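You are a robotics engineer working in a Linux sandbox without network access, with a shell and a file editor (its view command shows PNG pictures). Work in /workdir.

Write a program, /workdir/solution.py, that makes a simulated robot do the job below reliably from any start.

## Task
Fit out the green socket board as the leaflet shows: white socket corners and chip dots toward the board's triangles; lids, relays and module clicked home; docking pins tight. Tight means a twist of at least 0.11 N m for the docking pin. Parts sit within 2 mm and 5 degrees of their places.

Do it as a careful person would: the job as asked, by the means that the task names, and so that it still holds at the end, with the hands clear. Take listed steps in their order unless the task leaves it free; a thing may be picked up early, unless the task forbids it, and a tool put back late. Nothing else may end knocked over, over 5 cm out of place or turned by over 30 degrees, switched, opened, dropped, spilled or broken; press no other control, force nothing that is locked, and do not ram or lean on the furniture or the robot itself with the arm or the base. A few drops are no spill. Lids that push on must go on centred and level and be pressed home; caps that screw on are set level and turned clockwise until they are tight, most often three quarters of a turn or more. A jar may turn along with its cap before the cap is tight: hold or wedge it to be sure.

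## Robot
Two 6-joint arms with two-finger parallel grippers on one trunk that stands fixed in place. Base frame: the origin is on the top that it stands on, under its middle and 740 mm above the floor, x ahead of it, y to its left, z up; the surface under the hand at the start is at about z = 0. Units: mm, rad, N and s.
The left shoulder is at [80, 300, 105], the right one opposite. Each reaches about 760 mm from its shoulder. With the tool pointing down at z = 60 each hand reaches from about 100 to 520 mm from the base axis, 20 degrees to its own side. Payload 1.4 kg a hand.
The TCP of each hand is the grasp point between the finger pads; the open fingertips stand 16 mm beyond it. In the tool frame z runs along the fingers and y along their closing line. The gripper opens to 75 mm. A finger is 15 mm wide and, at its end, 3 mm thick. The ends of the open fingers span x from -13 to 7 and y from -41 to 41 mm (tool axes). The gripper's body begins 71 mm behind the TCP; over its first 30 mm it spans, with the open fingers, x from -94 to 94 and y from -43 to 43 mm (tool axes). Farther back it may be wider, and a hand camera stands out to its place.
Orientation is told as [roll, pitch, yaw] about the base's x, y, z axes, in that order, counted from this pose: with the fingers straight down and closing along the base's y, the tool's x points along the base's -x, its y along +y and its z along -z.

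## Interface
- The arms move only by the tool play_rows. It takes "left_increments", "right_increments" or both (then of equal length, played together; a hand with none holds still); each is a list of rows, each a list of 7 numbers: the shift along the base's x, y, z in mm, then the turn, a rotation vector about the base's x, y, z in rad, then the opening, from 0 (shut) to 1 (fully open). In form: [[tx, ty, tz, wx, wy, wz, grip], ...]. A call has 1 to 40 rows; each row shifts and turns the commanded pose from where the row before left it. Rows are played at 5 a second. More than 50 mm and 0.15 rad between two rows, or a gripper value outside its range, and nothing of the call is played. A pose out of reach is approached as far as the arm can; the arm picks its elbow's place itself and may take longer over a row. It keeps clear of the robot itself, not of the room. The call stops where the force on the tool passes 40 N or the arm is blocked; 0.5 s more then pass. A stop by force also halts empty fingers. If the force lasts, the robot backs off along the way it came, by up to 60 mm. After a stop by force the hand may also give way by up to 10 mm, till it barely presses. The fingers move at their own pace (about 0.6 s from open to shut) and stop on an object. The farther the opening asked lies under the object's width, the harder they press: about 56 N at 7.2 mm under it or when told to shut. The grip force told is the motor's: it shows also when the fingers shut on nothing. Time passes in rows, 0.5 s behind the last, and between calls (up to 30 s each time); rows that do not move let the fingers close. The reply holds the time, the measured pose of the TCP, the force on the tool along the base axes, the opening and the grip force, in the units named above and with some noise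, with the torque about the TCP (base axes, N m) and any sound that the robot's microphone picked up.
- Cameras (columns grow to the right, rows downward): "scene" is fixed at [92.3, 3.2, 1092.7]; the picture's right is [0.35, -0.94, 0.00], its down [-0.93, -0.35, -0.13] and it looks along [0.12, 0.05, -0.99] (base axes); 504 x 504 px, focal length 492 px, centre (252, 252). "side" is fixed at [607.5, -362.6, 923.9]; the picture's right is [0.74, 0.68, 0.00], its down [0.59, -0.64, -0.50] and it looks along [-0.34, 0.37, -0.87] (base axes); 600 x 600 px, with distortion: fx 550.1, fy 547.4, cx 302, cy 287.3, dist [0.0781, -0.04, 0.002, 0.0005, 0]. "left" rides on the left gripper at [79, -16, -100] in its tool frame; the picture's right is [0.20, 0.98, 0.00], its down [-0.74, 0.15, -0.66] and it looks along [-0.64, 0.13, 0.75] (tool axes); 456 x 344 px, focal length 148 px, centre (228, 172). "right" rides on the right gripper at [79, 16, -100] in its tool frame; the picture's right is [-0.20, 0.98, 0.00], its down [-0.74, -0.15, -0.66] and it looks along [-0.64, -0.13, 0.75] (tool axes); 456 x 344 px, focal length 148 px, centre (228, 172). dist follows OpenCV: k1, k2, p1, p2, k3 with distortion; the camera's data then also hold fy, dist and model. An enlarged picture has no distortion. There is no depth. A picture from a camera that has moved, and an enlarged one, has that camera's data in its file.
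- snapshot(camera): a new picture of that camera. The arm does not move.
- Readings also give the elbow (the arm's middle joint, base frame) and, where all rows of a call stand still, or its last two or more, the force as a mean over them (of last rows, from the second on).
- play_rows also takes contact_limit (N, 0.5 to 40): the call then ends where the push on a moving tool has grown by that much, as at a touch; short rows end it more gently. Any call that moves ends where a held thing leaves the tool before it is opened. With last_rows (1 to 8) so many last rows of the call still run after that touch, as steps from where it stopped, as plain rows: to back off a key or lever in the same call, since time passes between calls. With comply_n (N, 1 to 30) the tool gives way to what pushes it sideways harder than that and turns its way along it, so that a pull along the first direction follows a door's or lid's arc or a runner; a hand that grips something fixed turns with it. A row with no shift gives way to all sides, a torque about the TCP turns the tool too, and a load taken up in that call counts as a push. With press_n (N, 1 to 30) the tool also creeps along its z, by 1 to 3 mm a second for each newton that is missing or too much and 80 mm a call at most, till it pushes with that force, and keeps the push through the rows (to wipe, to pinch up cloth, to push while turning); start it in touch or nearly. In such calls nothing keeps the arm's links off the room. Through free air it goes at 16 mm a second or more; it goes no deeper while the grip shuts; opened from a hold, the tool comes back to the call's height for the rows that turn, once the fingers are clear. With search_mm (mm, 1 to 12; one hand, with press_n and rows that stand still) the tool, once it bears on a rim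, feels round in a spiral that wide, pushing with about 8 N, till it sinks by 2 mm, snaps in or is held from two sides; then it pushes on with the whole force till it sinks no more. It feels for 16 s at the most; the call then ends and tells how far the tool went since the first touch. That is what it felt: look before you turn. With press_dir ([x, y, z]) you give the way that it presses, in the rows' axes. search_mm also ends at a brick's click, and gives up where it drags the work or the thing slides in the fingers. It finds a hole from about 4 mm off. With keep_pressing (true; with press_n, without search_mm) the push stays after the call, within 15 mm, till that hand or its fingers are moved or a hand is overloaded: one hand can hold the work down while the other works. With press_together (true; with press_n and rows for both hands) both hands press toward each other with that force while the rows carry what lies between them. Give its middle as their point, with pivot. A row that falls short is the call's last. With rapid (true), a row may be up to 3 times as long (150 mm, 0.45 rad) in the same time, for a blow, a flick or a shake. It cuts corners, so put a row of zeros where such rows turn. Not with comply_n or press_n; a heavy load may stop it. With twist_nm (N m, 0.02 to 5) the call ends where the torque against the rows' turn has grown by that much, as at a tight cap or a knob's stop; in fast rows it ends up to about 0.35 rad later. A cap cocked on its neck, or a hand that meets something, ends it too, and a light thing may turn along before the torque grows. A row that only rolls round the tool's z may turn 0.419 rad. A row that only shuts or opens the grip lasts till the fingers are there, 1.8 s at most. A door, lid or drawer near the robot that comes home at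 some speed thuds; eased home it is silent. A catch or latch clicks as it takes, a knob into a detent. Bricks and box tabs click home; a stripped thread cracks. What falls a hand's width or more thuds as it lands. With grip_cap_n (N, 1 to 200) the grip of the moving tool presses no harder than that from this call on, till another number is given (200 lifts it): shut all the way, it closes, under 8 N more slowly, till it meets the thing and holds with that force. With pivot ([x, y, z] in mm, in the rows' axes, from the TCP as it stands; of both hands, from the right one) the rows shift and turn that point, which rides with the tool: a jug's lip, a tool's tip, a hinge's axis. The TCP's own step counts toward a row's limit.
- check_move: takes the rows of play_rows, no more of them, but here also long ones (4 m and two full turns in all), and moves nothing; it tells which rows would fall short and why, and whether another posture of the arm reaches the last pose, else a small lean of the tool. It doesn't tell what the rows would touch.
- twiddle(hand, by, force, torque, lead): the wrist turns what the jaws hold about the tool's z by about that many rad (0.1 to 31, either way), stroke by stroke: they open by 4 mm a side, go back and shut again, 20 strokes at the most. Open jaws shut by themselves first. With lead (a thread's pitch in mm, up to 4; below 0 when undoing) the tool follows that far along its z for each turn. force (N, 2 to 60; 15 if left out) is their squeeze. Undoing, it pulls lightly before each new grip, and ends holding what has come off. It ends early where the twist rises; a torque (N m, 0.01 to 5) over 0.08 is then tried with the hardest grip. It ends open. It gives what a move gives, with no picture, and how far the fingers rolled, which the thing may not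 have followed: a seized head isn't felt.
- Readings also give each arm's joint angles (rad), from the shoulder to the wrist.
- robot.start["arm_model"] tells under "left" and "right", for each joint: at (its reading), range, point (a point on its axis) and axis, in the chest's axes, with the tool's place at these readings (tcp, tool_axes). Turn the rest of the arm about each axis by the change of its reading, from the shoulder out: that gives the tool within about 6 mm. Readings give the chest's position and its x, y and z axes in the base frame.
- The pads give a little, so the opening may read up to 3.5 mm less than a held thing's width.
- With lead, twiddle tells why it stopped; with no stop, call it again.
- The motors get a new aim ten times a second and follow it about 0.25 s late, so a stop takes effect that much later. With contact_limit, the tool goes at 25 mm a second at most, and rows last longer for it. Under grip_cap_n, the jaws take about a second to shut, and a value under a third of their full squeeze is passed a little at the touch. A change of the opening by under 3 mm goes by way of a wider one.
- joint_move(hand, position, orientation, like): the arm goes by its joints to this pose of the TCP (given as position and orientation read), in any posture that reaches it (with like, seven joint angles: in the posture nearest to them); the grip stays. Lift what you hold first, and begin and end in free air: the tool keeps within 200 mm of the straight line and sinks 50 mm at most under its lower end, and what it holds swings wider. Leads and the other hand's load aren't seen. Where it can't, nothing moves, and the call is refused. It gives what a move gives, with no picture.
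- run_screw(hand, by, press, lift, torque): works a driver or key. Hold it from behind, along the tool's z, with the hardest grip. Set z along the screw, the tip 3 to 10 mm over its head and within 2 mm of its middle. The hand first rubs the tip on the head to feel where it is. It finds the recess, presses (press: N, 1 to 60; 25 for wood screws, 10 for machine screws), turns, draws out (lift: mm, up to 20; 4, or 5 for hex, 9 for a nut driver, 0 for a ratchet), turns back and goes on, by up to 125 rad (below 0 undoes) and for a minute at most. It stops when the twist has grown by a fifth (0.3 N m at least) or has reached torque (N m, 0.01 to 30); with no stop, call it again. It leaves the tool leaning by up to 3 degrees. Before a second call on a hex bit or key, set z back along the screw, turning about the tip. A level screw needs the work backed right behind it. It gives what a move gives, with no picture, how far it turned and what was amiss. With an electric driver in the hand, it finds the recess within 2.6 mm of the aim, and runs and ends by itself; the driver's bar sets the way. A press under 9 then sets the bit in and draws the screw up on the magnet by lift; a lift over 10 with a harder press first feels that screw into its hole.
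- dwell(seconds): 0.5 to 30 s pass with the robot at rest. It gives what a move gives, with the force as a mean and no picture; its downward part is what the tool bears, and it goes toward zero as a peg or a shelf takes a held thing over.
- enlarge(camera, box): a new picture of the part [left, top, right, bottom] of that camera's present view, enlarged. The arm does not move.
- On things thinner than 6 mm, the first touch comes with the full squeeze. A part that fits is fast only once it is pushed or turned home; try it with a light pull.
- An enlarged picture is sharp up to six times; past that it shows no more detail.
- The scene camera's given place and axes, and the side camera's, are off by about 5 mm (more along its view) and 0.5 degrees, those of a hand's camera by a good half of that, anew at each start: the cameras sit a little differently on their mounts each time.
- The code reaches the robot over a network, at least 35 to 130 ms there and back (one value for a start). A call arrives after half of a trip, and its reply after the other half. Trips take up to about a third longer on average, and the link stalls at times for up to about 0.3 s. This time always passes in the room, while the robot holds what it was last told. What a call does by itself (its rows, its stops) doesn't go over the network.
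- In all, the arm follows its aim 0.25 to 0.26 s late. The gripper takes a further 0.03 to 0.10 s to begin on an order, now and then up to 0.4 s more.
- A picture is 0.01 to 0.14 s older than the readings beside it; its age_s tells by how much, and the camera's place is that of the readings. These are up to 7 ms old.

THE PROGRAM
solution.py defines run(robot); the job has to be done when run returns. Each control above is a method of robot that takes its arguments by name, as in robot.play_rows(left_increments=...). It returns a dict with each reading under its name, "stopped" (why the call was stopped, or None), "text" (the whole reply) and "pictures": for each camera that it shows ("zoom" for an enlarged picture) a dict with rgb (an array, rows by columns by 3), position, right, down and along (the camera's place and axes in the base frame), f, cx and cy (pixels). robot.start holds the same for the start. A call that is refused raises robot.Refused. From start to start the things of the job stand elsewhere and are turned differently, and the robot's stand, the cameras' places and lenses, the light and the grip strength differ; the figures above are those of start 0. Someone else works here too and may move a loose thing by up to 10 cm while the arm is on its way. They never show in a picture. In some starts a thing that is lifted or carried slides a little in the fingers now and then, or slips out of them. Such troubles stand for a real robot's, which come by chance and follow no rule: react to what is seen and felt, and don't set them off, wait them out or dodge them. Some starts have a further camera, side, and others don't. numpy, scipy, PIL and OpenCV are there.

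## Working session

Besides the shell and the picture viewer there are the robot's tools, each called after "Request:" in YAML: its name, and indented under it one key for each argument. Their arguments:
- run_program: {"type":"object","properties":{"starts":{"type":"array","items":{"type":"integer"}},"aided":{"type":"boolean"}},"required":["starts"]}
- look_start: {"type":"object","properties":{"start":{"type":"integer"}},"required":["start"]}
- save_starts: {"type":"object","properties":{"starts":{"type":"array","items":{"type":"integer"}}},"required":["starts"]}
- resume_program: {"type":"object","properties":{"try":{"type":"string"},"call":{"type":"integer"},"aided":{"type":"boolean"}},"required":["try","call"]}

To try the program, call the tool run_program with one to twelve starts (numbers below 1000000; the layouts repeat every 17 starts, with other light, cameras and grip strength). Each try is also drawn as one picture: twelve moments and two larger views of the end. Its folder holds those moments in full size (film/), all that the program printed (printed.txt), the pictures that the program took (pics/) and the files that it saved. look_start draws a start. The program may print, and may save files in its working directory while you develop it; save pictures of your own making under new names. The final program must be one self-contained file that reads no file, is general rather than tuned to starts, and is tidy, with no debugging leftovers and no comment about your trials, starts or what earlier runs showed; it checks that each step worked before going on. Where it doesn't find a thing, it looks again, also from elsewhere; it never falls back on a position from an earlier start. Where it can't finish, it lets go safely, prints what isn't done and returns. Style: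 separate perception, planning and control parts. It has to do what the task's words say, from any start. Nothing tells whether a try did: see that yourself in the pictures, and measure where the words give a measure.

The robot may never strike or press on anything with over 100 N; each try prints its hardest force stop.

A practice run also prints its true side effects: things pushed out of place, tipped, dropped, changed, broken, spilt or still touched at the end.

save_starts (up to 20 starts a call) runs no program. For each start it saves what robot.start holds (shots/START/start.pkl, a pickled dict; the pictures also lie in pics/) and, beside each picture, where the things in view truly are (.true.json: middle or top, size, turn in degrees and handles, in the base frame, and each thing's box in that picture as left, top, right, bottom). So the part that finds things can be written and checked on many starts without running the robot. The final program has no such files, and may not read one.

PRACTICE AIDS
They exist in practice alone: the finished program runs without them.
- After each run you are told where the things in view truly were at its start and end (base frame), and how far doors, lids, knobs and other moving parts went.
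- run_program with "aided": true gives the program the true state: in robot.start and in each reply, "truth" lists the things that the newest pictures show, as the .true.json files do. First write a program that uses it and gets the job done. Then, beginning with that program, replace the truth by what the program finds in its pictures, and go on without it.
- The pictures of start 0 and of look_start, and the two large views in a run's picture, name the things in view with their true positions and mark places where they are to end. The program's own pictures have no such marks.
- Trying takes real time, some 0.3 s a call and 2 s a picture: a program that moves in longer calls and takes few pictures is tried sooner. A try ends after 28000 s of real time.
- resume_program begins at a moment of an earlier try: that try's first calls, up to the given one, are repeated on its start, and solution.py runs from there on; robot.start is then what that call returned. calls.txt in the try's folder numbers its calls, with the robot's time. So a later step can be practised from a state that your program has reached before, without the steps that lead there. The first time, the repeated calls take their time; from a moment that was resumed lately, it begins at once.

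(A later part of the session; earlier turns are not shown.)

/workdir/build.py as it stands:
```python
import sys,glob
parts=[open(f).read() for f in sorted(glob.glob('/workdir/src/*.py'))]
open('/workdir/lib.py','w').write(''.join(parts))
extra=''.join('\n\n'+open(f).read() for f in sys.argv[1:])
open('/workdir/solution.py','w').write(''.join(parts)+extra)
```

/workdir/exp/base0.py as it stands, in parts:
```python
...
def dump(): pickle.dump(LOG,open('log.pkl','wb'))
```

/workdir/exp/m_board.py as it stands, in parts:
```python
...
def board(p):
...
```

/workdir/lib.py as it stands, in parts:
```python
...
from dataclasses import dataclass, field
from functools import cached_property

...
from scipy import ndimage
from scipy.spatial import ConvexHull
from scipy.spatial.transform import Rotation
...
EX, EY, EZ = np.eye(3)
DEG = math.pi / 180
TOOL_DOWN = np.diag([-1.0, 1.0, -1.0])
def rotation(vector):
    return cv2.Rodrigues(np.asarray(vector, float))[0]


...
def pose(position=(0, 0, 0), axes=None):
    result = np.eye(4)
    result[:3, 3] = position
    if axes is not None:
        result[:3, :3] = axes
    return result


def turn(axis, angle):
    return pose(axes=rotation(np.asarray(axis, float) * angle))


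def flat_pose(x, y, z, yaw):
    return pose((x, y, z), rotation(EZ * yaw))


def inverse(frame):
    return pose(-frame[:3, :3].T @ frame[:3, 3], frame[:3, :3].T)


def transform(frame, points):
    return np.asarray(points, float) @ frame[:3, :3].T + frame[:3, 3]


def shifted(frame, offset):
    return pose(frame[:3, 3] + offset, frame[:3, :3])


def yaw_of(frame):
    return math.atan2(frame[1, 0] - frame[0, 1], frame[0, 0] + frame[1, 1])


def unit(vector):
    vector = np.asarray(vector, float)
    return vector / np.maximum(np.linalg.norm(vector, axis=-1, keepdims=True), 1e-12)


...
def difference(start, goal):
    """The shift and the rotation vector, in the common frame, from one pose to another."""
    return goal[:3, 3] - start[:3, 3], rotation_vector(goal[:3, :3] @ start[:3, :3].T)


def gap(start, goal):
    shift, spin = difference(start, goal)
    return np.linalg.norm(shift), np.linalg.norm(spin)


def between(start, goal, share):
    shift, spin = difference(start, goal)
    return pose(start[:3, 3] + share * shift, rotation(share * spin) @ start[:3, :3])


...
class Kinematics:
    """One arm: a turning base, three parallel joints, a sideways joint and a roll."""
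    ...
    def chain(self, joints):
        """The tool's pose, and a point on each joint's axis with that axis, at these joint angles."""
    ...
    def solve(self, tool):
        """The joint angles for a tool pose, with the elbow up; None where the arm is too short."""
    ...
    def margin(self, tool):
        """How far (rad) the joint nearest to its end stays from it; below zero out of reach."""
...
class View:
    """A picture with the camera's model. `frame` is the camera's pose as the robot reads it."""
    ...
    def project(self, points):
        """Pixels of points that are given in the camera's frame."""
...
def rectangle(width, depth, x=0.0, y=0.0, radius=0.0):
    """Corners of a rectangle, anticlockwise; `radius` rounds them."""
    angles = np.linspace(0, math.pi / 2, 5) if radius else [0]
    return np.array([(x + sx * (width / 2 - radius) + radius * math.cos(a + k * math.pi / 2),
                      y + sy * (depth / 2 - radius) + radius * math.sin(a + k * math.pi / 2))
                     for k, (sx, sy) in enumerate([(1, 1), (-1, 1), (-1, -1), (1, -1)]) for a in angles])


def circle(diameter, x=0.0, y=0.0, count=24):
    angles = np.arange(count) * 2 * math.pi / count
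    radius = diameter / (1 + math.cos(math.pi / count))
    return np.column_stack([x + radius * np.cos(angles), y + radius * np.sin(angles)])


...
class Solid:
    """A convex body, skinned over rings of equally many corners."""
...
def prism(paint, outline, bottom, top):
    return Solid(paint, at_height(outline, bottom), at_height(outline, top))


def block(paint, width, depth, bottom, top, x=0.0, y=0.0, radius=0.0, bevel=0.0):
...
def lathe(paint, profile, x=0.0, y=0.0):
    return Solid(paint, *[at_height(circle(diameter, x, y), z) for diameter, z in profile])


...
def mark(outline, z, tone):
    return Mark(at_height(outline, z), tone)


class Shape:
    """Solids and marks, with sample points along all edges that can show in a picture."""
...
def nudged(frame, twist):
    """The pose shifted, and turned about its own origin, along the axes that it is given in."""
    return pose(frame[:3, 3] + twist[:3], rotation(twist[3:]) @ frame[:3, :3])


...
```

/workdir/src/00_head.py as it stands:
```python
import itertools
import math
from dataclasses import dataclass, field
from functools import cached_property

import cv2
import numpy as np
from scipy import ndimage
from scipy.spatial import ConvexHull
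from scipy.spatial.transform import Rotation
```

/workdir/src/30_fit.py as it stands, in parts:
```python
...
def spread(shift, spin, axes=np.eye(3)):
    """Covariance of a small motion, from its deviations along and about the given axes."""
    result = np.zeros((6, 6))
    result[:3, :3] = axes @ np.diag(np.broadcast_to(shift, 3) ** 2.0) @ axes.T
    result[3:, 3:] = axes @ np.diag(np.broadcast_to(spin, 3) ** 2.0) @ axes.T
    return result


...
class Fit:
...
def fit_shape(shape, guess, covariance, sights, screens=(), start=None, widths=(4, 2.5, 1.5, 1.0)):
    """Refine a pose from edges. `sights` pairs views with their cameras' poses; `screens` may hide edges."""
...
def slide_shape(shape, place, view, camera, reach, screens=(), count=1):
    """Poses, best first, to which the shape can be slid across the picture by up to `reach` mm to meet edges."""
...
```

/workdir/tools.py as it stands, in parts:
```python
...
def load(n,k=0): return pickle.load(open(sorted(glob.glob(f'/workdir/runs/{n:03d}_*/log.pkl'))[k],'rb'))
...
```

```bash
cd /workdir && cat > src/35_models.py <<'E'


# ======================================================================
# The things of the job. A part's frame lies under its middle, with z up as it is mounted.
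# The board's frame lies on the table under its middle, with y toward the row of relays.
# ======================================================================

CORNERS = [(1, 1), (-1, 1), (-1, -1), (1, -1)]
SIDES = [(1, 0), (0, 1), (-1, 0), (0, -1)]
PCB_TOP, BUSH_TOP, BASE_TOP, SLOT_TOP, TRAY_TOP, PEDESTAL_TOP = 17.2, 23.8, 26.1, 27.0, 10.8, 21.0
SITES = [(-42, -22), (42, -22)]
BUSHES = [(-103, -22), (103, -22)]
RELAY_BASES = [(-68, 48), (-35, 48), (35, 48), (68, 48)]
MODULE_SLOT = (0, 48)
PEDESTALS = [(-36, -60), (36, -60)]


def board_shape():
    solids = [block("steel", 231.2, 150.2, 0, 14, radius=8.3), block("green", 180, 150, 14, PCB_TOP),
              block("black", 27.7, 11.6, PCB_TOP, SLOT_TOP, *MODULE_SLOT)]
    marks = [mark(rectangle(18.8, 2.1, *MODULE_SLOT), SLOT_TOP, -1)]
    for x, y in SITES:
        triangle = np.array([(-37.3, -26.9), (-26.9, -37.3), (-26.9, -26.9)]) + (x, y)
        marks += [mark(rectangle(50.8, 50.8, x, y), PCB_TOP, 1), mark(rectangle(49.1, 49.1, x, y), PCB_TOP, -1),
                  mark(triangle, PCB_TOP, 1)]
        marks += [mark(circle(1.8, x + 3.6 * k, -65.1 - 1.25 * (-1) ** (k + 9), 8), PCB_TOP, 1) for k in range(-9, 10)]
        solids += [lathe("steel", [(3.8, PCB_TOP), (3.8, 23.1), (2.3, 24.1)], x + k, y - k) for k in (-18.5, 18.5)]
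    for x, y in RELAY_BASES:
        solids.append(block("white", 24, 20, PCB_TOP, BASE_TOP, x, y))
        marks += [mark(rectangle(3.85, 1.85, x + 5.5 * a, y + 4 * b), BASE_TOP, -1) for a, b in CORNERS]
    for x, y in BUSHES:
        solids.append(lathe("brass", [(20, 14), (20, BUSH_TOP)], x, y))
        marks.append(mark(circle(8, x, y), BUSH_TOP, 0))
    solids += [lathe("steel", [(5.2, PCB_TOP), (5.2, 18.8)], x, y) for x in (-85, 85) for y in (-69, 0, 69)]
    return Shape(solids, marks, 1.5)


def tray_shape():
    marks = [mark(rectangle(16.2, 11.4, x, 68), TRAY_TOP, -1) for x in (-57, -19, 19, 57)]
    marks += [mark(rectangle(19.2, 2.4, 0, 4), TRAY_TOP, -1)] + [mark(circle(5.2, x, 4), TRAY_TOP, -1) for x in (-50, 50)]
    return Shape([block("cream", 152, 190, 0, TRAY_TOP, radius=6.5, bevel=0.5)], marks, 2.0)


def socket_posts(bevel):
    return [block("white" if (a, b) == (-1, -1) else "brown", *size, 11, 16.5, a * x, b * y, bevel=bevel)
            for a, b in CORNERS for size, x, y in (((12.7, 7.75), 17.55, 20.025), ((7.75, 12.7), 20.025, 17.55))]


def socket_shape():
    return Shape([block("brown", 48, 48, 0, 12, radius=2, bevel=0.4), *socket_posts(0.4)], [mark(rectangle(31, 31), 12, -1)])


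def chip_shape():
    return Shape([block("green", 30.1, 30.1, 0, 1.2), block("black", 29.8, 29.8, 0.2, 4, bevel=0.4)],
                 [mark(circle(6.85, -10, -10), 4, 1)])


def lid_legs():
    return [block("black", 2.2 if a else 17.8, 2.2 if b else 17.8, 0, 10, 26.1 * a, 26.1 * b) for a, b in SIDES]


def lid_shape():
    screws = [mark(circle(4.4, 21.15 * a, 21.15 * b, 12), 18.3, 0) for a, b in CORNERS]
    return Shape([block("blue", 54.8, 54.8, 10, 18, radius=4.7, bevel=0.5), *lid_legs()],
                 [mark(rectangle(27, 27), 18, 0), *screws])


def sink_shape():
    row = np.linspace(-14.385, 14.385, 6)
    return Shape([block("steel", 25.7, 25.7, 0, 9.3), block("steel", 32, 32, 9.3, 12.8),
                  *[block("steel", 3.23, 3.23, 12.8, 26.6, x, y) for x in row for y in row]])


def pin_shape():
    return Shape([lathe("steel", [(5, 0), (5, 8.4)]), lathe("steel", [(19.9, 8.4), (19.9, 24.2)]),
                  lathe("steel", [(10, 24.2), (10, 43), (8.85, 47), (3.05, 52)])])


def relay_shape(paint):
    blades = [block("steel", 2.9, 1, 0, 7.3, 5.5 * a, 4 * b) for a, b in CORNERS]
    return Shape([block(paint, 21.4, 15.5, 7.3, 31, radius=1.2, bevel=0.4), *blades])


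def module_shape():
    return Shape([block("red", 25.2, 11.5, 8.3, 30, radius=2, bevel=0.4), block("brass", 18, 1.2, 0, 8.3)])


def octagon(diameter, bottom, top, x=0.0, y=0.0):
    return prism("", circle(diameter * 1.04, x, y, 8), bottom, top)


def box(width, depth, bottom, top, x=0.0, y=0.0):
    return block("", width, depth, bottom, top, x, y)


@dataclass(frozen=True)
class Faces:
    """Two opposite faces that the fingers can hold: the axis across them, their distance and their extent."""
    axis: int
    width: float
    length: float
    bottom: float
    top: float


@dataclass(eq=False)
class Kind:
    name: str
    shape: Shape            # what it looks like
    hull: list              # what it takes up
    faces: list             # where it can be held
    turns: int              # in how many turns about its z it is the same
    floor: float            # how low the fingers may reach on it when it is mounted
    plug: float             # how deep it sinks into its seat
    sides: list = field(default_factory=list)   # axes that can point up when it lies over

    @cached_property
    def points(self):
        return np.concatenate([surface_points(solid, 8) for solid in self.hull])

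    @cached_property
    def middle(self):
        return np.array([0, 0, self.points[:, 2].max() / 2])

    @cached_property
    def radius(self):
        return np.linalg.norm(self.shape.corners - self.middle, axis=1).max()

    def resting(self, up):
        """The part's pose with this axis of its own up, over a frame on the table under its middle."""
        tip = np.eye(3) if up[2] > 0.5 else rotation(EX * math.pi if up[2] < -0.5 else np.cross(up, EZ) * math.pi / 2)
        return pose(-tip @ self.middle - EZ * ((self.shape.corners - self.middle) @ tip[2]).min(), tip)


def surface_points(solid, spacing):
    """Points on a solid's corners and along its edges."""
    points = [solid.corners]
    for start, end in solid.corners[solid.sides[:, :2]]:
        points.append(np.linspace(start, end, int(np.linalg.norm(end - start) / spacing) + 2)[1:-1])
    return np.concatenate(points)


def square_faces(width, bottom, top, length=None):
    return [Faces(axis, width, length or width, bottom, top) for axis in (0, 1)]


def relay_kind(paint):
    return Kind(f"{paint} relay", relay_shape(paint), [box(22, 16, 7.3, 31), box(14, 9, 0, 7.3)],
                [Faces(1, 16, 22, 7.3, 31), Faces(0, 22, 16, 7.3, 31)], 2, 11.0, 7.3, [EX, EY, -EZ])


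PIN = Kind("docking pin", pin_shape(), [octagon(5, 0, 8.4), octagon(20, 8.4, 24.2), octagon(10, 24.2, 52)],
           [Faces(1, 20, 6, 8.4, 24.2), Faces(1, 10, 4, 27, 44)], 24, 11.0, 8.4, [EX])
SOCKET = Kind("socket", socket_shape(),
              [box(48, 48, 0, 9)] + [box(12.8, 12.8, 9, 16.5, 17.6 * a, 17.6 * b) for a, b in CORNERS],
              square_faces(48, 0, 12), 1, 2.5, 7.0)
CHIP = Kind("chip", chip_shape(), [box(31, 31, 0, 4)], square_faces(31, 0, 4), 1, -0.7, 4.5)
LID = Kind("lid", lid_shape(), [box(55, 55, 10, 18), box(54.4, 18, 0, 10), box(18, 54.4, 0, 10)],
           square_faces(55, 10, 18, 44), 4, 6.0, 10.0)
SINK = Kind("heat sink", sink_shape(), [box(26, 26, 0, 9.3), box(32, 32, 9.3, 27)],
            square_faces(32, 9.3, 27), 4, 11.0, 8.5)
ORANGE_RELAY, BLACK_RELAY = relay_kind("orange"), relay_kind("black")
MODULE = Kind("module", module_shape(), [box(26, 12, 8.3, 30), box(18, 2, 0, 8.3)],
              [Faces(1, 12, 26, 8.3, 30), Faces(0, 26, 12, 8.3, 30)], 2, 12.0, 8.3, [EY, EX, -EZ])
KINDS = [PIN, SOCKET, CHIP, LID, SINK, ORANGE_RELAY, BLACK_RELAY, MODULE]

BOARD_SHAPE, TRAY_SHAPE = board_shape(), tray_shape()
BOARD_HULL = [box(232, 152, 0, PCB_TOP), box(28, 12, PCB_TOP, SLOT_TOP, *MODULE_SLOT),
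              *[box(24, 20, PCB_TOP, BASE_TOP, x, y) for x, y in RELAY_BASES],
              *[octagon(20, 14, BUSH_TOP, x, y) for x, y in BUSHES]]
TRAY_HULL = [box(152, 190, 0, TRAY_TOP), *[box(22, 22, TRAY_TOP, PEDESTAL_TOP - 3, x, y) for x, y in PEDESTALS]]


def finger_shape(opening):
    """The fingers as the hand's camera sees them, in the tool's frame."""
    levels = [(13.7, -3.3, 5.35, 0, 3.0), (-3.4, -20, 5.7, 0.05, 5.6), (-19.6, -34.2, 6.4, 1.1, 9.1), (-41.6, -58.6, 5.1, 3.4, 20.1)]
    return Shape(finger_solids(opening, levels), spacing=1.5)


def finger_solids(opening, levels):
    """Both fingers, from levels of z, back x, front x, and the inner and outer face's distance from the pad."""
    solids = []
    for sign in (-1, 1):
        rings = [[(x, sign * (opening / 2 + y), z) for x, y in ((back, inner), (front, inner), (front, outer), (back, outer))]
                 for z, back, front, inner, outer in levels]
        solids += [Solid("black", lower, upper) for lower, upper in zip(rings, rings[1:])]
    return solids
E
cat > src/40_arm_model.py <<'E'


# ======================================================================
# Perception: where a hand and its camera truly are
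# ======================================================================

def tool_reading(readings, side):
    axes = Rotation.from_euler("xyz", readings[f"{side}_orientation"]).as_matrix() @ TOOL_DOWN
    return pose(readings[f"{side}_position"], axes)


class ArmModel:
    """An arm as its motors read it (`nominal`) and as it truly stands (`actual`), with its camera's mount."""

    DOUBT = np.array([3 * DEG] * 6 + [3.0] * 3 + [0.3 * DEG] * 3)

    def __init__(self, start, side):
        chest = pose(start["chest position"], Rotation.from_matrix(np.array(start["chest axes"]).T).as_matrix())
        self.side = side
        self.nominal, self.actual = (Kinematics(start["arm_model"][side], chest) for _ in range(2))
        self.base = self.nominal.base
        self.wide = View(start["pictures"][side])
        self.given_mount = inverse(self.nominal.tool) @ self.wide.frame
        self.board_sights = []
        self.finger_sight = None
        self.set_errors(np.zeros(12))

    def set_errors(self, errors):
        """Six joint offsets, then the camera's shift and turn on its mount."""
        self.errors = errors
        self.actual.at = self.nominal.at - errors[:6]
        self.mount = nudged(self.given_mount, errors[6:])

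    def residuals(self):
        """What the present errors leave unexplained, apart from the board's sightings."""
        if self.finger_sight is None:
            return self.errors / self.DOUBT
        return np.append(self.errors / self.DOUBT, (self.mount[:3, 3] - self.finger_sight) / 0.5)


def calibrate(models, board):
    """Set both arms' errors so that all sightings of the board agree; gives the board's pose."""
    start = np.array([*board[:2, 3], yaw_of(board)])

    def apply(values):
        for number, model in enumerate(models):
            model.set_errors(values[3 + 12 * number:15 + 12 * number])
        return flat_pose(values[0], values[1], 0, values[2])

    def residuals(values):
        place = apply(values)
        terms = [(values[:3] - start) / [10, 10, 2 * DEG]]
        for model in models:
            terms.append(model.residuals())
            for joints, seen in model.board_sights:
                shift, spin = difference(model.actual.chain(joints)[0] @ model.mount @ seen, place)
                terms += [shift / 0.6, spin / (0.15 * DEG)]
        return np.concatenate(terms)

    guess = np.concatenate([start] + [model.errors for model in models])
    scale = np.concatenate([[10, 10, 2 * DEG]] + [ArmModel.DOUBT] * len(models))
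    return apply(least_squares(residuals, guess, x_scale=scale, loss="soft_l1", f_scale=2.0, ftol=1e-4).x)
E
sed -i 's/from scipy.spatial import ConvexHull/from scipy.optimize import least_squares/; s/from functools import cached_property/from functools import cached_property, lru_cache/' src/00_head.py
cat > src/60_clearance.py <<'E'


# ======================================================================
# Planning: keeping the hand, its load and the arm clear of things
# ======================================================================

TIP = 16.0
FINGER_LEVELS = [(TIP, -6, 6, 0, 3), (2, -20, 6.5, 0, 5.3), (-19, -40, 7, 0, 9.5), (-33, -60, 7, 0, 16),
                 (-42, -94, 7, 0, 24), (-57, -94, 7, 0, 32)]


class Hand:
    """The room that a gripper takes at one opening: points in its tool frame, each with a distance to keep."""

    def __init__(self, side, opening):
        camera_y = -16 if side == "left" else 16
        rails = 112 + max(0, opening - 35)
        self.solids = finger_solids(opening, FINGER_LEVELS) + [box(100, rails, -80, -57, -40)]
        points = np.concatenate([surface_points(solid, 4 if solid.corners[:, 2].min() > 0 else 11) for solid in self.solids])
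        points = np.unique(points.round(2), axis=0)
        balls = np.array([(-44, 0, -z, 42) for z in (100, 130, 160)] + [(84, camera_y, -106, 24)]
                         + [(x, camera_y / 2, -128 + x / 4, 14) for x in (0, 20, 40, 60)], float)
        self.solids += [octagon(76, -175, -80, -44), box(36, 36, -124, -88, 84, camera_y), box(80, 24, -138, -105, 30, camera_y / 2)]
        self.points = np.concatenate([points, balls[:, :3]])
        self.margins = np.concatenate([0.5 + 0.06 * (TIP - points[:, 2]), balls[:, 3]])


@lru_cache(maxsize=None)
def _hand(side, opening):
    return Hand(side, opening)


def hand_at(side, opening):
    return _hand(side, round(opening))


def arm_balls(points):
    """Balls, as middles and radii, that cover the upper arm, the forearm and the wrist."""
    _, shoulder, elbow, wrist, side, _ = points
    middles = np.concatenate([np.linspace(shoulder, elbow, 6), np.linspace(elbow, wrist, 6)[1:], [side]])
    return middles, np.full(len(middles), 48.0)


class Clutter:
    """Convex bodies on the table, each given as a solid, its pose and how far to grow it."""

    def __init__(self, bodies):
        self.bodies = list(bodies)
        count = max([len(solid.planes) for solid, _, _ in self.bodies], default=1)
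        self.planes = np.zeros((len(self.bodies), count, 4), np.float32)
        self.low, self.high = np.zeros((2, len(self.bodies), 3))
        for number, (solid, frame, grow) in enumerate(self.bodies):
            planes = solid.planes @ inverse(frame) - [0, 0, 0, grow]
            self.planes[number] = planes[np.arange(count) % len(planes)]
            corners = transform(frame, solid.corners)
            self.low[number], self.high[number] = corners.min(0) - grow, corners.max(0) + grow

    def room(self, points, margins, enough=20.0):
        """The least distance of the points from any body, less their margins; `enough` at the most."""
        reach = (np.broadcast_to(margins, len(points)) + enough)[:, None]
        above, below = points + reach, points - reach
        bodies = np.flatnonzero(((self.low < above.max(0)) & (self.high > below.min(0))).all(1))
        if not len(bodies):
            return enough
        near = ((self.low[bodies, None] < above) & (self.high[bodies, None] > below)).all(2)
        body, point = np.nonzero(near)
        if not len(body):
            return enough
        planes = self.planes[bodies[body]]
        distance = (np.einsum("nkj,nj->nk", planes[..., :3], points[point]) + planes[..., 3]).max(1)
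        return min(enough, (distance - reach[point, 0]).min() + enough)
E
python3 build.py && ./py -c "
from lib import *
import time
h=hand_at('left',30);print(len(h.points))
B=flat_pose(365,70,0,-90*DEG)
C=Clutter([(s,B,0) for s in BOARD_HULL]+[(s,flat_pose(200+10*i,100,0,0),0) for i in range(15) for s in SOCKET.hull[:3]])
P=transform(pose((340,100,45),TOOL_DOWN),h.points)
t=time.time()
for i in range(100): r=C.room(P,h.margins,3)
print(r,(time.time()-t)*10,'ms')
for k in KINDS: print(k.name,len(k.points),k.radius,[k.resting(u)[:3,3].round(1).tolist() for u in k.sides])
"; time ./py -c "import lib"
```

```text
402
3 0.08068084716796875 ms
docking pin 104 26.12094589909881 [[26.0, 0.0, 10.0]]
socket 124 34.69931555520944 []
chip 32 21.377675271179513 []
lid 148 37.77148249591444 []
heat sink 84 26.14593658678151 []
orange relay 48 19.80406529328942 [[15.5, 0.0, 10.7], [0.0, 15.5, 7.8], [0.0, 0.0, 31.0]]
black relay 48 19.80406529328942 [[15.5, 0.0, 10.7], [0.0, 15.5, 7.8], [0.0, 0.0, 31.0]]
module 52 19.74620710240739 [[0.0, 15.0, 5.7], [15.0, 0.0, 12.6], [0.0, 0.0, 30.0]]
real	0m0.408s
user	0m0.360s
sys	0m0.048s
```

```bash
cd /workdir && python3 - <<'E'
import re
s=open('src/40_arm_model.py').read()
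s=s.replace('''        return np.append(self.errors / self.DOUBT, (self.mount[:3, 3] - self.finger_sight) / 0.5)
''','''        return np.append(self.errors / self.DOUBT, (transform(inverse(self.mount), PAD) - self.finger_sight) / 0.4)
''').replace('''def tool_reading(''','''PAD = np.array([0.0, 0.0, 8.0])


def tool_reading(''')
open('src/40_arm_model.py','w').write(s)
E
cat > src/62_routes.py <<'E'


def arm_bodies(model, joints, opening):
    """An arm that stands still, as bodies for the other one to keep clear of."""
    tool, points, _ = model.actual.chain(joints)
    bodies = [(solid, tool, 8.0) for solid in hand_at(model.side, opening).solids]
    for start, end in zip(points[1:4], points[2:5]):
        axes = Rotation.align_vectors([end - start], [EZ])[0].as_matrix()
        bodies.append((octagon(90, -40, np.linalg.norm(end - start) + 40), pose(start, axes), 5.0))
    return bodies


class Mover:
    """One arm among the things on the table, with its fingers at some opening and perhaps a load."""

    JOINT_MARGIN = 0.07

    def __init__(self, model, clutter, opening, load=None):
        self.arm, self.clutter = model.actual, clutter
        self.hand = hand_at(model.side, opening)
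        self.points, self.margins = self.hand.points, self.hand.margins
        if load is not None:
            self.points, self.margins = np.concatenate([self.points, load]), np.append(self.margins, np.full(len(load), 0.5))

    def reaches(self, tool):
        return self.arm.margin(tool) > self.JOINT_MARGIN

    def room(self, joints, enough):
        """How far the hand, its load and the arm stay from touching anything; `enough` at the most."""
        tool, axes, _ = self.arm.chain(joints)
        points = transform(tool, self.points)
        middles, radii = arm_balls(axes)
        own = np.linalg.norm(points[::4, None] - middles[:6], axis=2) - radii[:6] - self.margins[::4, None] / 2
        return min(self.clutter.room(points, self.margins, enough), self.clutter.room(middles[4:], radii[4:], enough),
                   (points[:, 2] - self.margins).min(), own.min())

    def fits(self, tool, room=0.0):
        return self.reaches(tool) and self.room(self.arm.solve(tool), room + 1) >= room

    def leaned(self, tool, pivot=None, room=None):
        """The pose, leaned about a point toward or away from the arm's base as little as it takes; else None."""
        pivot = tool[:3, 3] if pivot is None else pivot
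        axis = np.cross(unit(np.append(pivot[:2] - self.arm.base, 0)), EZ)
        for lean in sorted(range(-45, 61, 3), key=abs):
            result = pose(pivot) @ turn(axis, lean * DEG) @ pose(-pivot) @ tool
            if self.reaches(result) if room is None else self.fits(result, room):
                return result
        return None

    def _lifted(self, joints, height, radius):
        tool = self.arm.chain(joints)[0]
        offset = tool[:2, 3] - self.arm.base
        position = self.arm.base + unit(offset) * np.clip(np.linalg.norm(offset), *radius)
        result = self.leaned(pose([*position, max(height, tool[2, 3])], tool[:3, :3]))
        return joints if result is None else self.arm.solve(result)

    def _slack(self, route, worst):
        """The least room along a route beyond what is wanted, which is little at its ends; gives up below `worst`."""
        steps = np.array([route[0]] + joint_steps(self.arm, route, 14.0, 0.1))
        way = np.append(0, np.cumsum(np.abs(np.diff(steps, axis=0) * [350, 350, 300, 200, 170, 100]).max(1)))
        wanted = np.minimum(np.minimum(way, way[-1] - way) * 0.2 - 1.5, 12.0)
        slack = 0.0
        for joints, room in zip(steps[1:-1], wanted[1:-1]):
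            slack = min(slack, self.room(joints, max(room, 0) + 1) - room)
            if slack < worst:
                break
        return slack

    def route(self, start, goal):
        """Joint waypoints from joint angles to a tool pose: straight, or over and round what is in the way."""
        end = self.arm.solve(goal)
        best, most = None, -10.0
        ways = [(0, (0, 999))] + [(height, radius) for radius in ((0, 999), (190, 400), (230, 300))
                                  for height in (75, 105, 140, 200)]
        for height, radius in ways:
            route = [start, self._lifted(start, height, (0, 999)), self._lifted(start, height, radius),
                     self._lifted(end, height, radius), self._lifted(end, height, (0, 999)), end]
            slack = self._slack(route, most)
            if slack > most:
                best, most = route, slack
            if slack >= 0:
                break
        return best


def joint_steps(arm, route, shift, spin):
    """Joint angles along a route, so close together that the tool's steps stay under these sizes."""
    steps = []
    for start, end in zip(route, route[1:]):
        if np.abs(end - start).max() < 1e-4:
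            continue
        tools = [arm.chain(joints)[0] for joints in np.linspace(start, end, 5)]
        longest = np.max([gap(a, b) for a, b in zip(tools, tools[1:])], axis=0)
        steps += list(np.linspace(start, end, math.ceil(4.3 * (longest / [shift, spin]).max()) + 1)[1:])
    return steps or [route[-1]]
E
cat > src/70_arm.py <<'E'


# ======================================================================
# Control: one arm
# ======================================================================

FULL_OPENING = 75.0


class Setback(Exception):
    """A step did not work out; the job looks again and goes on."""


class Link:
    """The robot's controls, with the newest readings kept at hand."""

    def __init__(self, robot):
        self.robot, self.readings = robot, robot.start

    def call(self, control, **arguments):
        try:
            reply = getattr(self.robot, control)(**arguments)
        except self.robot.Refused as refusal:
            raise Setback(f"{control} was refused: {refusal}") from refusal
        if "left_position" in reply:
            self.readings = reply
        return reply

    def enlarge(self, camera, box):
        return View(self.call("enlarge", camera=camera, box=[float(edge) for edge in box])["pictures"]["zoom"])


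class Arm:
    """Moves and senses one hand. All poses here are true ones: the arm's model turns them into readings."""

    def __init__(self, link, side):
        self.link, self.side = link, side
        self.model = ArmModel(link.robot.start, side)
        self.opening = FULL_OPENING     # as last ordered
        self.part = None                # what it holds,
        self.hold = None                # and that part's pose in the tool's frame

    def reading(self, name):
        return self.link.readings[f"{self.side}_{name}"]

    @property
    def joints(self):
        joints = self.model.nominal.solve(tool_reading(self.link.readings, self.side))
        return np.array(self.reading("joint angles"))[Kinematics.MOVING] if joints is None else joints

    @property
    def pose(self):
        return self.model.actual.chain(self.joints)[0]

    @property
    def width(self):
        return self.reading("width")

    def rows(self, steps):
        tools = [self.model.nominal.chain(joints)[0] for joints in [self.joints, *steps]]
        return [[*map(float, np.concatenate(difference(a, b))), self.opening / FULL_OPENING] for a, b in zip(tools, tools[1:])]

    def play(self, rows, **options):
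        for first in range(0, len(rows), 40):
            reply = self.link.call("play_rows", **{f"{self.side}_increments": rows[first:first + 40]}, **options)
            if reply["stopped"]:
                break
        return reply

    def follow(self, route):
        reply = self.play(self.rows(joint_steps(self.model.nominal, route, 42.0, 0.135)))
        if reply["stopped"]:
            raise Setback(f"the {self.side} arm was stopped on its way: {reply['stopped']}")

    def line(self, goal, step=12.0, **options):
        """Move straight to a pose, by `step` mm a row."""
        start = self.pose
        distance, angle = gap(start, goal)
        count = max(1, math.ceil(distance / step), math.ceil(angle / 0.06))
        steps = [self.model.actual.solve(between(start, goal, (k + 1) / count)) for k in range(count)]
        if any(joints is None for joints in steps):
            raise Setback(f"the {self.side} arm cannot reach")
        return self.play(self.rows(steps), **options)

    def settle(self, goal, within=0.8, tries=3):
        """Correct for the give of the joints until the hand stands at a pose."""
        for _ in range(tries):
            distance, angle = gap(self.pose, goal)
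            if distance < within and angle < within * DEG:
                break
            self.line(goal)

    def stand(self, rows=1, **options):
        return self.play([[0.0] * 6 + [self.opening / FULL_OPENING]] * rows, **options)

    def set_opening(self, opening, **options):
        self.opening = float(np.clip(opening, 0, FULL_OPENING))
        return self.stand(**options)

    def row_direction(self, direction):
        """A true direction in the axes that rows are given in."""
        ahead = self.model.actual.solve(shifted(self.pose, direction))
        return [float(x) for x in unit(self.rows([ahead])[0][:3])]

    def look(self, middle, radius):
        """An enlarged picture from the hand's camera of a ball, with the camera's pose."""
        camera, wide = self.pose @ self.model.mount, self.model.wide
        local = transform(inverse(camera), middle)
        size = np.array([wide.width, wide.height])
        half = size / 2 * np.clip(2 * radius * wide.focal[0] / max(local[2], 1) / wide.height, 1 / 6, 1)
        centre = np.clip(wide.project(local) + 0.5, half, size - half)
        return self.link.enlarge(self.side, [*(centre - half), *(centre + half)]), camera

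    def fingers(self, grow=1.0):
        """The fingers, as a screen for fits."""
        return finger_shape(round(self.width * 2) / 2), self.pose, grow
E
sed -i 's/^def finger_shape(opening):/@lru_cache(maxsize=None)\ndef finger_shape(opening):/' src/35_models.py
python3 build.py; ./py -c "
from tools import *
L=load(5)
print([(l['tag'],l['width']) for l in L[:20:2]])
"; cat exp/e2.py | head -20; sed -n 1,40p runs/005_start0/calls.txt | cut -c1-200
```

```text
[('fing', 74.8), ('fing', 50.1), ('fing', 25.1), ('fing', 10.8), ('fing', 0.2), ('fing', 74.8), ('fing', 50.1), ('fing', 25.1), ('fing', 11.1), ('fing', 0.0)]
def run(robot):
    rng=np.random.default_rng(2)
    A={s:Arm0(robot,s) for s in('left','right')}
    def looks(a,name,tgt,rad,n=5,dist=(170,200),top=30):
        tgt=np.array(tgt,float); c=[]
        for tries in range(4000):
            yaw=rng.uniform(-180,180); tilt=[-22,0,15,30,5][len(c)%5]+rng.uniform(-5,5)+ (rng.uniform(0,25) if tries>1500 else 0)
            T=a.view_pose(tgt+[0,0,7],yaw,tilt,rng.uniform(*dist))
            T=shifted(T,EZ*max(0,top+32-T[2,3])); 
            if a.k.margin(T)>0.08 and T[0,3]<505 and np.hypot(*T[:2,3])>150 and np.hypot(*(T[:2,3]-a.k.base))>130 and (T[0,2]>-0.1 or T[0,3]<380) and all(abs(yaw-y)>25 for y,_ in c) and (T@a.mount)[0,3]<520 and np.hypot(*(T@a.mount)[:2,3])>110: c.append((yaw,T))
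            if len(c)>=n: break
        c.sort(key=lambda x:x[0])
        for yaw,T in c:
            a.go(T,110); a.zoom(tgt+[0,0,5],rad,name)
    try:
      for s,a in A.items():
        a.go(pose((260,230 if s=='left' else -380,130),TOOL_DOWN))
        for g in (1,.66,.33,.15,0):
            a.setgrip(g); a.snap('fing'); a.zoom(a.pose[:3,3],45,'fing')
        a.setgrip(1)
1 2.0 s play_rows
2 2.8 s play_rows
3 2.9 s snapshot
4 3.0 s enlarge
5 3.9 s play_rows
6 4.0 s snapshot
7 4.1 s enlarge
8 5.1 s play_rows
9 5.2 s snapshot
10 5.3 s enlarge
11 6.3 s play_rows
12 6.3 s snapshot
13 6.5 s enlarge
14 7.4 s play_rows
15 7.5 s snapshot
16 7.6 s enlarge
17 8.8 s play_rows
18 10.8 s play_rows
19 11.6 s play_rows
20 11.7 s snapshot
21 11.7 s enlarge
22 12.7 s play_rows
23 12.8 s snapshot
24 12.9 s enlarge
25 13.9 s play_rows
26 13.9 s snapshot
27 14.0 s enlarge
28 15.0 s play_rows
29 15.1 s snapshot
30 15.2 s enlarge
31 16.2 s play_rows
32 16.2 s snapshot
33 16.3 s enlarge
34 17.5 s play_rows
35 19.5 s play_rows
36 23.1 s play_rows
37 27.4 s play_rows
38 27.4 s enlarge
39 29.2 s play_rows
40 29.3 s enlarge
```

```bash
cd /workdir && cat > src/45_table.py <<'E'


# ======================================================================
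# Perception: the table as seen from above
# ======================================================================

TABLE_LOW, TABLE_HIGH = np.array([-20.0, -600.0]), np.array([700.0, 600.0])


def table_points(z, pixel):
    """A grid of points over the table, as rows along x and columns along y."""
    x, y = np.meshgrid(*[np.arange(low, high, pixel) for low, high in zip(TABLE_LOW, TABLE_HIGH)], indexing="ij")
    return np.dstack([x, y, np.full_like(x, z)])


def from_above(view, camera, z, pixel):
    """The picture laid onto a level plane over the table; black where it shows nothing."""
    pixels = view.project(transform(inverse(camera), table_points(z, pixel)))
    return cv2.remap(view.rgb, pixels.astype(np.float32), None, cv2.INTER_LINEAR)


def find_board(view, camera):
    """The board's fit in a picture from high above, or None."""
    red, green, blue = cv2.split(from_above(view, camera, PCB_TOP, 2.0).astype(np.float32))
    mask = ((green > 1.2 * red + 5) & (green > 1.05 * blue + 3)).astype(np.uint8)
    count, labels, stats, _ = cv2.connectedComponentsWithStats(cv2.morphologyEx(mask, cv2.MORPH_CLOSE, np.ones((5, 5))))
    fits = []
    for label in 1 + np.argsort(-stats[1:, cv2.CC_STAT_AREA])[:2]:
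        corners = cv2.boxPoints(cv2.minAreaRect(np.argwhere(labels == label).astype(np.float32))) * 2.0 + TABLE_LOW
        along = max(np.diff(corners[:3], axis=0), key=np.linalg.norm)
        for flip in (0, math.pi):
            guess = flat_pose(*corners.mean(0), 0, math.atan2(along[1], along[0]) + flip)
            fits.append(search_shape(BOARD_SHAPE, guess, spread([10, 10, 8], [0.6 * DEG, 0.6 * DEG, 4 * DEG]), view, camera, 15))
    best = max(fits, key=lambda fit: fit.support, default=None)
    return best if best is not None and best.support > 0.35 else None
E
cat >> src/30_fit.py <<'E'


def search_shape(shape, guess, covariance, view, camera, reach, screens=(), yaws=(0,), tries=2):
    """The best fit within `reach` mm of a guess, tried at these turns about the vertical."""
    starts = [found for yaw in yaws for found in
              slide_shape(shape, nudged(guess, np.array([0, 0, 0, 0, 0, yaw])), view, camera, reach, screens, tries)]
    starts.sort(key=lambda found: -found[0])
    fits = [fit_shape(shape, guess, covariance, [(view, camera)], screens, place, (6, 4, 2.5, 1.5, 1.0)) for _, place in starts[:tries]]
    return max(fits, key=lambda fit: fit.support, default=Fit(guess, covariance, 0.0, 0.0))
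E
cat > exp/e3.py <<'E'
import pickle,time
LOG=[]
def park_pose(arm,heading,radius=205,z=140):
    h=heading*DEG*(1 if arm.side=='left' else -1)
    return pose([*(arm.model.base+radius*np.array([math.cos(h),math.sin(h)])),z],rotation(EZ*h)@TOOL_DOWN)
def both(link,arms,goals):
    R={}
    for a,g in zip(arms,goals):
        q=a.joints; up=a.model.actual.solve(Mover(a.model,Clutter([]),75).leaned(shifted(a.pose,EZ*15)))
        R[a.side+'_increments']=a.rows(joint_steps(a.model.nominal,[q,a.model.actual.solve(g)],42,.135))
    n=max(map(len,R.values()))
    for a in arms: R[a.side+'_increments']+=[[0.0]*6+[a.opening/75]]*(n-len(R[a.side+'_increments']))
    r=link.call('play_rows',**R)
    if r['stopped'] or any('reach' in k or 'short' in k for k in r): print('STOP',r['text'][:400])
def mosaic(link,wide,n=3):
    w=wide.width/n
    T=[[link.call('enlarge',camera='scene',box=[c*w,r*w,(c+1)*w,(r+1)*w])['pictures']['zoom'] for c in range(n)] for r in range(n)]
    p=dict(T[0][0]); p['rgb']=np.vstack([np.hstack([t['rgb'] for t in row]) for row in T]); return p
VIEWS=[(0,22,0,290),(-75,0,0,230),(-40,30,-25,260),(0,-10,0,230),(40,30,25,260),(75,0,0,230)]
def run(robot):
  try:
    link=Link(robot); arms=[Arm(link,s) for s in('left','right')]; wide=View(robot.start['pictures']['scene'])
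    for hd in(-38,28):
        both(link,arms,[park_pose(a,hd) for a in arms])
        p=mosaic(link,wide); LOG.append(dict(tag='mosaic',pic=p,q=[a.joints for a in arms]))
    v=View(p); t=time.time(); f=find_board(v,v.frame); print('board',f.pose[:3,3].round(1),round(f.support,2),round(time.time()-t,1))
    board=flat_pose(*f.pose[:2,3],0,yaw_of(f.pose))
    for a in arms:
        v,c=a.look(transform(a.pose,[-10,0,-5]),52)
        f=search_shape(a.fingers()[0],a.pose,spread(3,.3*DEG),v,c,8)
        a.model.finger_sight=transform(inverse(c)@f.pose,PAD); LOG.append(dict(tag='fing',side=a.side,view=v.__dict__.copy() and None,sight=a.model.finger_sight,support=f.support))
        print(a.side,'fingers',round(f.support,2),(inverse(a.pose)@f.pose)[:3,3].round(1),end=' ')
        a.model.set_errors(np.r_[np.zeros(6),-(inverse(a.pose)@f.pose)[:3,3],0,0,0])
    for a,o in (arms,arms[::-1]):
        cl=Clutter([(box(900,400,0,500,0,370),board,0),(box(2000,2000,0,55),np.eye(4),0),(octagon(110,0,1200),np.eye(4),0)]+arm_bodies(o.model,o.joints,75))
        m=Mover(a.model,cl,75); mid=transform(board,[0,0,PCB_TOP]); h=math.atan2(*(mid[:2]-a.model.base)[::-1])
        print('\n',a.side,end=' ')
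        for k,(roll,tilt,side,dist) in enumerate(VIEWS):
            R=rotation(EZ*h)@rotation(-EY*tilt*DEG)@rotation(EX*side*DEG)@rotation(EZ*roll*DEG)@TOOL_DOWN
            aim=unit(a.model.mount[:3,2]+EZ*1.1)
            T=m.leaned(pose(mid-R@(aim*dist+a.model.mount[:3,3]),R),mid,room=12)
            if T is None: print('skip',end=' '); continue
            a.follow(m.route(a.joints,T)); a.stand()
            v,c=a.look(mid,135 if k==0 else 100)
            t=time.time()
            f=search_shape(BOARD_SHAPE,board,spread(20,5*DEG),v,c,60 if k==0 else 25,[a.fingers()],yaws=np.array([-7,-3.5,0,3.5,7] if k==0 else [-3,0,3])*DEG,tries=3 if k==0 else 2)
            d=gap(f.pose,board); print('%.2f(%.1f %.1f %.1fs)'%(f.support,d[0],d[1]/DEG,time.time()-t),end=' ')
            LOG.append(dict(tag='cal',side=a.side,q=a.joints,seen=inverse(c)@f.pose,support=f.support,rgb=v.rgb,focal=v.focal,centre=v.centre,width=a.width,jr=a.reading('joint angles'),frame=v.frame))
            if f.support>0.35:
                a.model.board_sights.append((a.joints,inverse(c)@f.pose)); board=calibrate([x.model for x in arms],board)
            if k==0: LOG.append(dict(tag='wide',side=a.side,q=a.joints,pic=link.call('snapshot',camera=a.side)['pictures'][a.side]))
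        a.follow(m.route(a.joints,park_pose(a,10)))
    print('\nboard',board[:2,3].round(1),round(yaw_of(board)/DEG,2))
    LOG.append(dict(tag='end',board=board,errors=[a.model.errors for a in arms],start={k:robot.start[k] for k in robot.start}))
  finally: pickle.dump(LOG,open('log.pkl','wb'))
E
python3 build.py exp/e3.py
```

```text
(no output)
```

Request:
run_program:
  starts: [1]

```text
start 1: the program ran to its end; ended at 62 s after 62 calls; force stops 0; side effects: none; picture: runs/006_start1/film.png
truly, at the start (base frame, mm): test socket middle [229.0, 20.0, 8.0], turned -87.0 degrees; set-up chip middle [319.0, -120.0, 23.0], turned 175.0 degrees; heat sink middle [240.0, 158.0, 14.0], turned -96.0 degrees; test socket middle [278.0, 325.0, 8.0], turned 168.0 degrees; set-up chip middle [312.0, -192.0, 23.0], turned -95.0 degrees; heat sink middle [545.0, 339.0, 14.0], turned -75.0 degrees; socket lid middle [378.0, 320.0, 9.0], turned -92.0 degrees; docking pin middle [326.0, -334.0, 26.0], turned -111.0 degrees; socket lid middle [429.0, 239.0, 9.0], turned 15.0 degrees; docking pin middle [235.0, -45.0, 26.0], turned 110.0 degrees; plug-in relay middle [185.0, -121.0, 16.0], turned -103.0 degrees; plug-in relay middle [367.0, -276.0, 16.0], turned 89.0 degrees; plug-in relay middle [240.0, -135.0, 16.0], turned 57.0 degrees; plug-in relay middle [507.0, -99.0, 16.0], turned -42.0 degrees; memory module middle [512.0, -42.0, 6.0], turned -130.0 degrees; relay and chip board middle [375.0, -162.0, 11.0], turned -95.0 degrees
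truly, at the end (base frame, mm): test socket middle [229.0, 20.0, 8.0], turned -87.0 degrees; set-up chip middle [319.0, -120.0, 23.0], turned 175.0 degrees; heat sink middle [240.0, 158.0, 14.0], turned -96.0 degrees; test socket middle [278.0, 325.0, 8.0], turned 168.0 degrees; set-up chip middle [312.0, -192.0, 23.0], turned -95.0 degrees; heat sink middle [545.0, 339.0, 14.0], turned -75.0 degrees; socket lid middle [378.0, 320.0, 9.0], turned -92.0 degrees; docking pin middle [326.0, -334.0, 26.0], turned -111.0 degrees; socket lid middle [429.0, 239.0, 9.0], turned 15.0 degrees; docking pin middle [235.0, -45.0, 26.0], turned 110.0 degrees; plug-in relay middle [185.0, -121.0, 16.0], turned -103.0 degrees; plug-in relay middle [367.0, -276.0, 16.0], turned 89.0 degrees; plug-in relay middle [240.0, -135.0, 16.0], turned 57.0 degrees; plug-in relay middle [507.0, -99.0, 16.0], turned -42.0 degrees; memory module middle [512.0, -42.0, 6.0], turned -130.0 degrees; suction cup middle [329.0, 495.0, 21.0], turned -90.0 degrees
board [355.2  65.4  -9.3] 0.82 1.6
left fingers 0.58 [-4.3 -0.4  4.2] right fingers 0.58 [ 0.4 -0.2 -2.2] 
 left 0.75(14.2 3.0 0.6s) 0.81(1.3 0.4 0.3s) 0.81(2.8 0.7 0.4s) 0.83(0.6 0.4 0.4s) 0.80(2.6 0.4 0.4s) 0.83(1.1 0.3 0.4s) 
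 right 0.72(3.5 2.3 0.6s) 0.80(0.8 0.4 0.4s) 0.78(1.1 0.3 0.4s) 0.80(1.9 0.3 0.5s) 0.76(0.3 0.3 0.4s) 0.78(1.1 0.2 0.3s) 
board [361.4  73.7] -89.32
```

```bash
cd /workdir; python3 - <<'E'
import json,glob
for s in range(17):
    o=set()
    for f in glob.glob(f'shots/{s}/pics/*.true.json'):
        for t in json.load(open(f))['things']:
            if 'socket board' in t['name'] or 'leaflet' in t['name']: o.add((t['name'],*t['centre'],t['yaw'],*t['size']))
    print(s,o)
E
```

```text
0 set()
1 set()
2 set()
3 set()
4 set()
5 set()
6 set()
7 set()
8 set()
9 set()
10 set()
11 set()
12 set()
13 set()
14 set()
15 set()
16 set()
```

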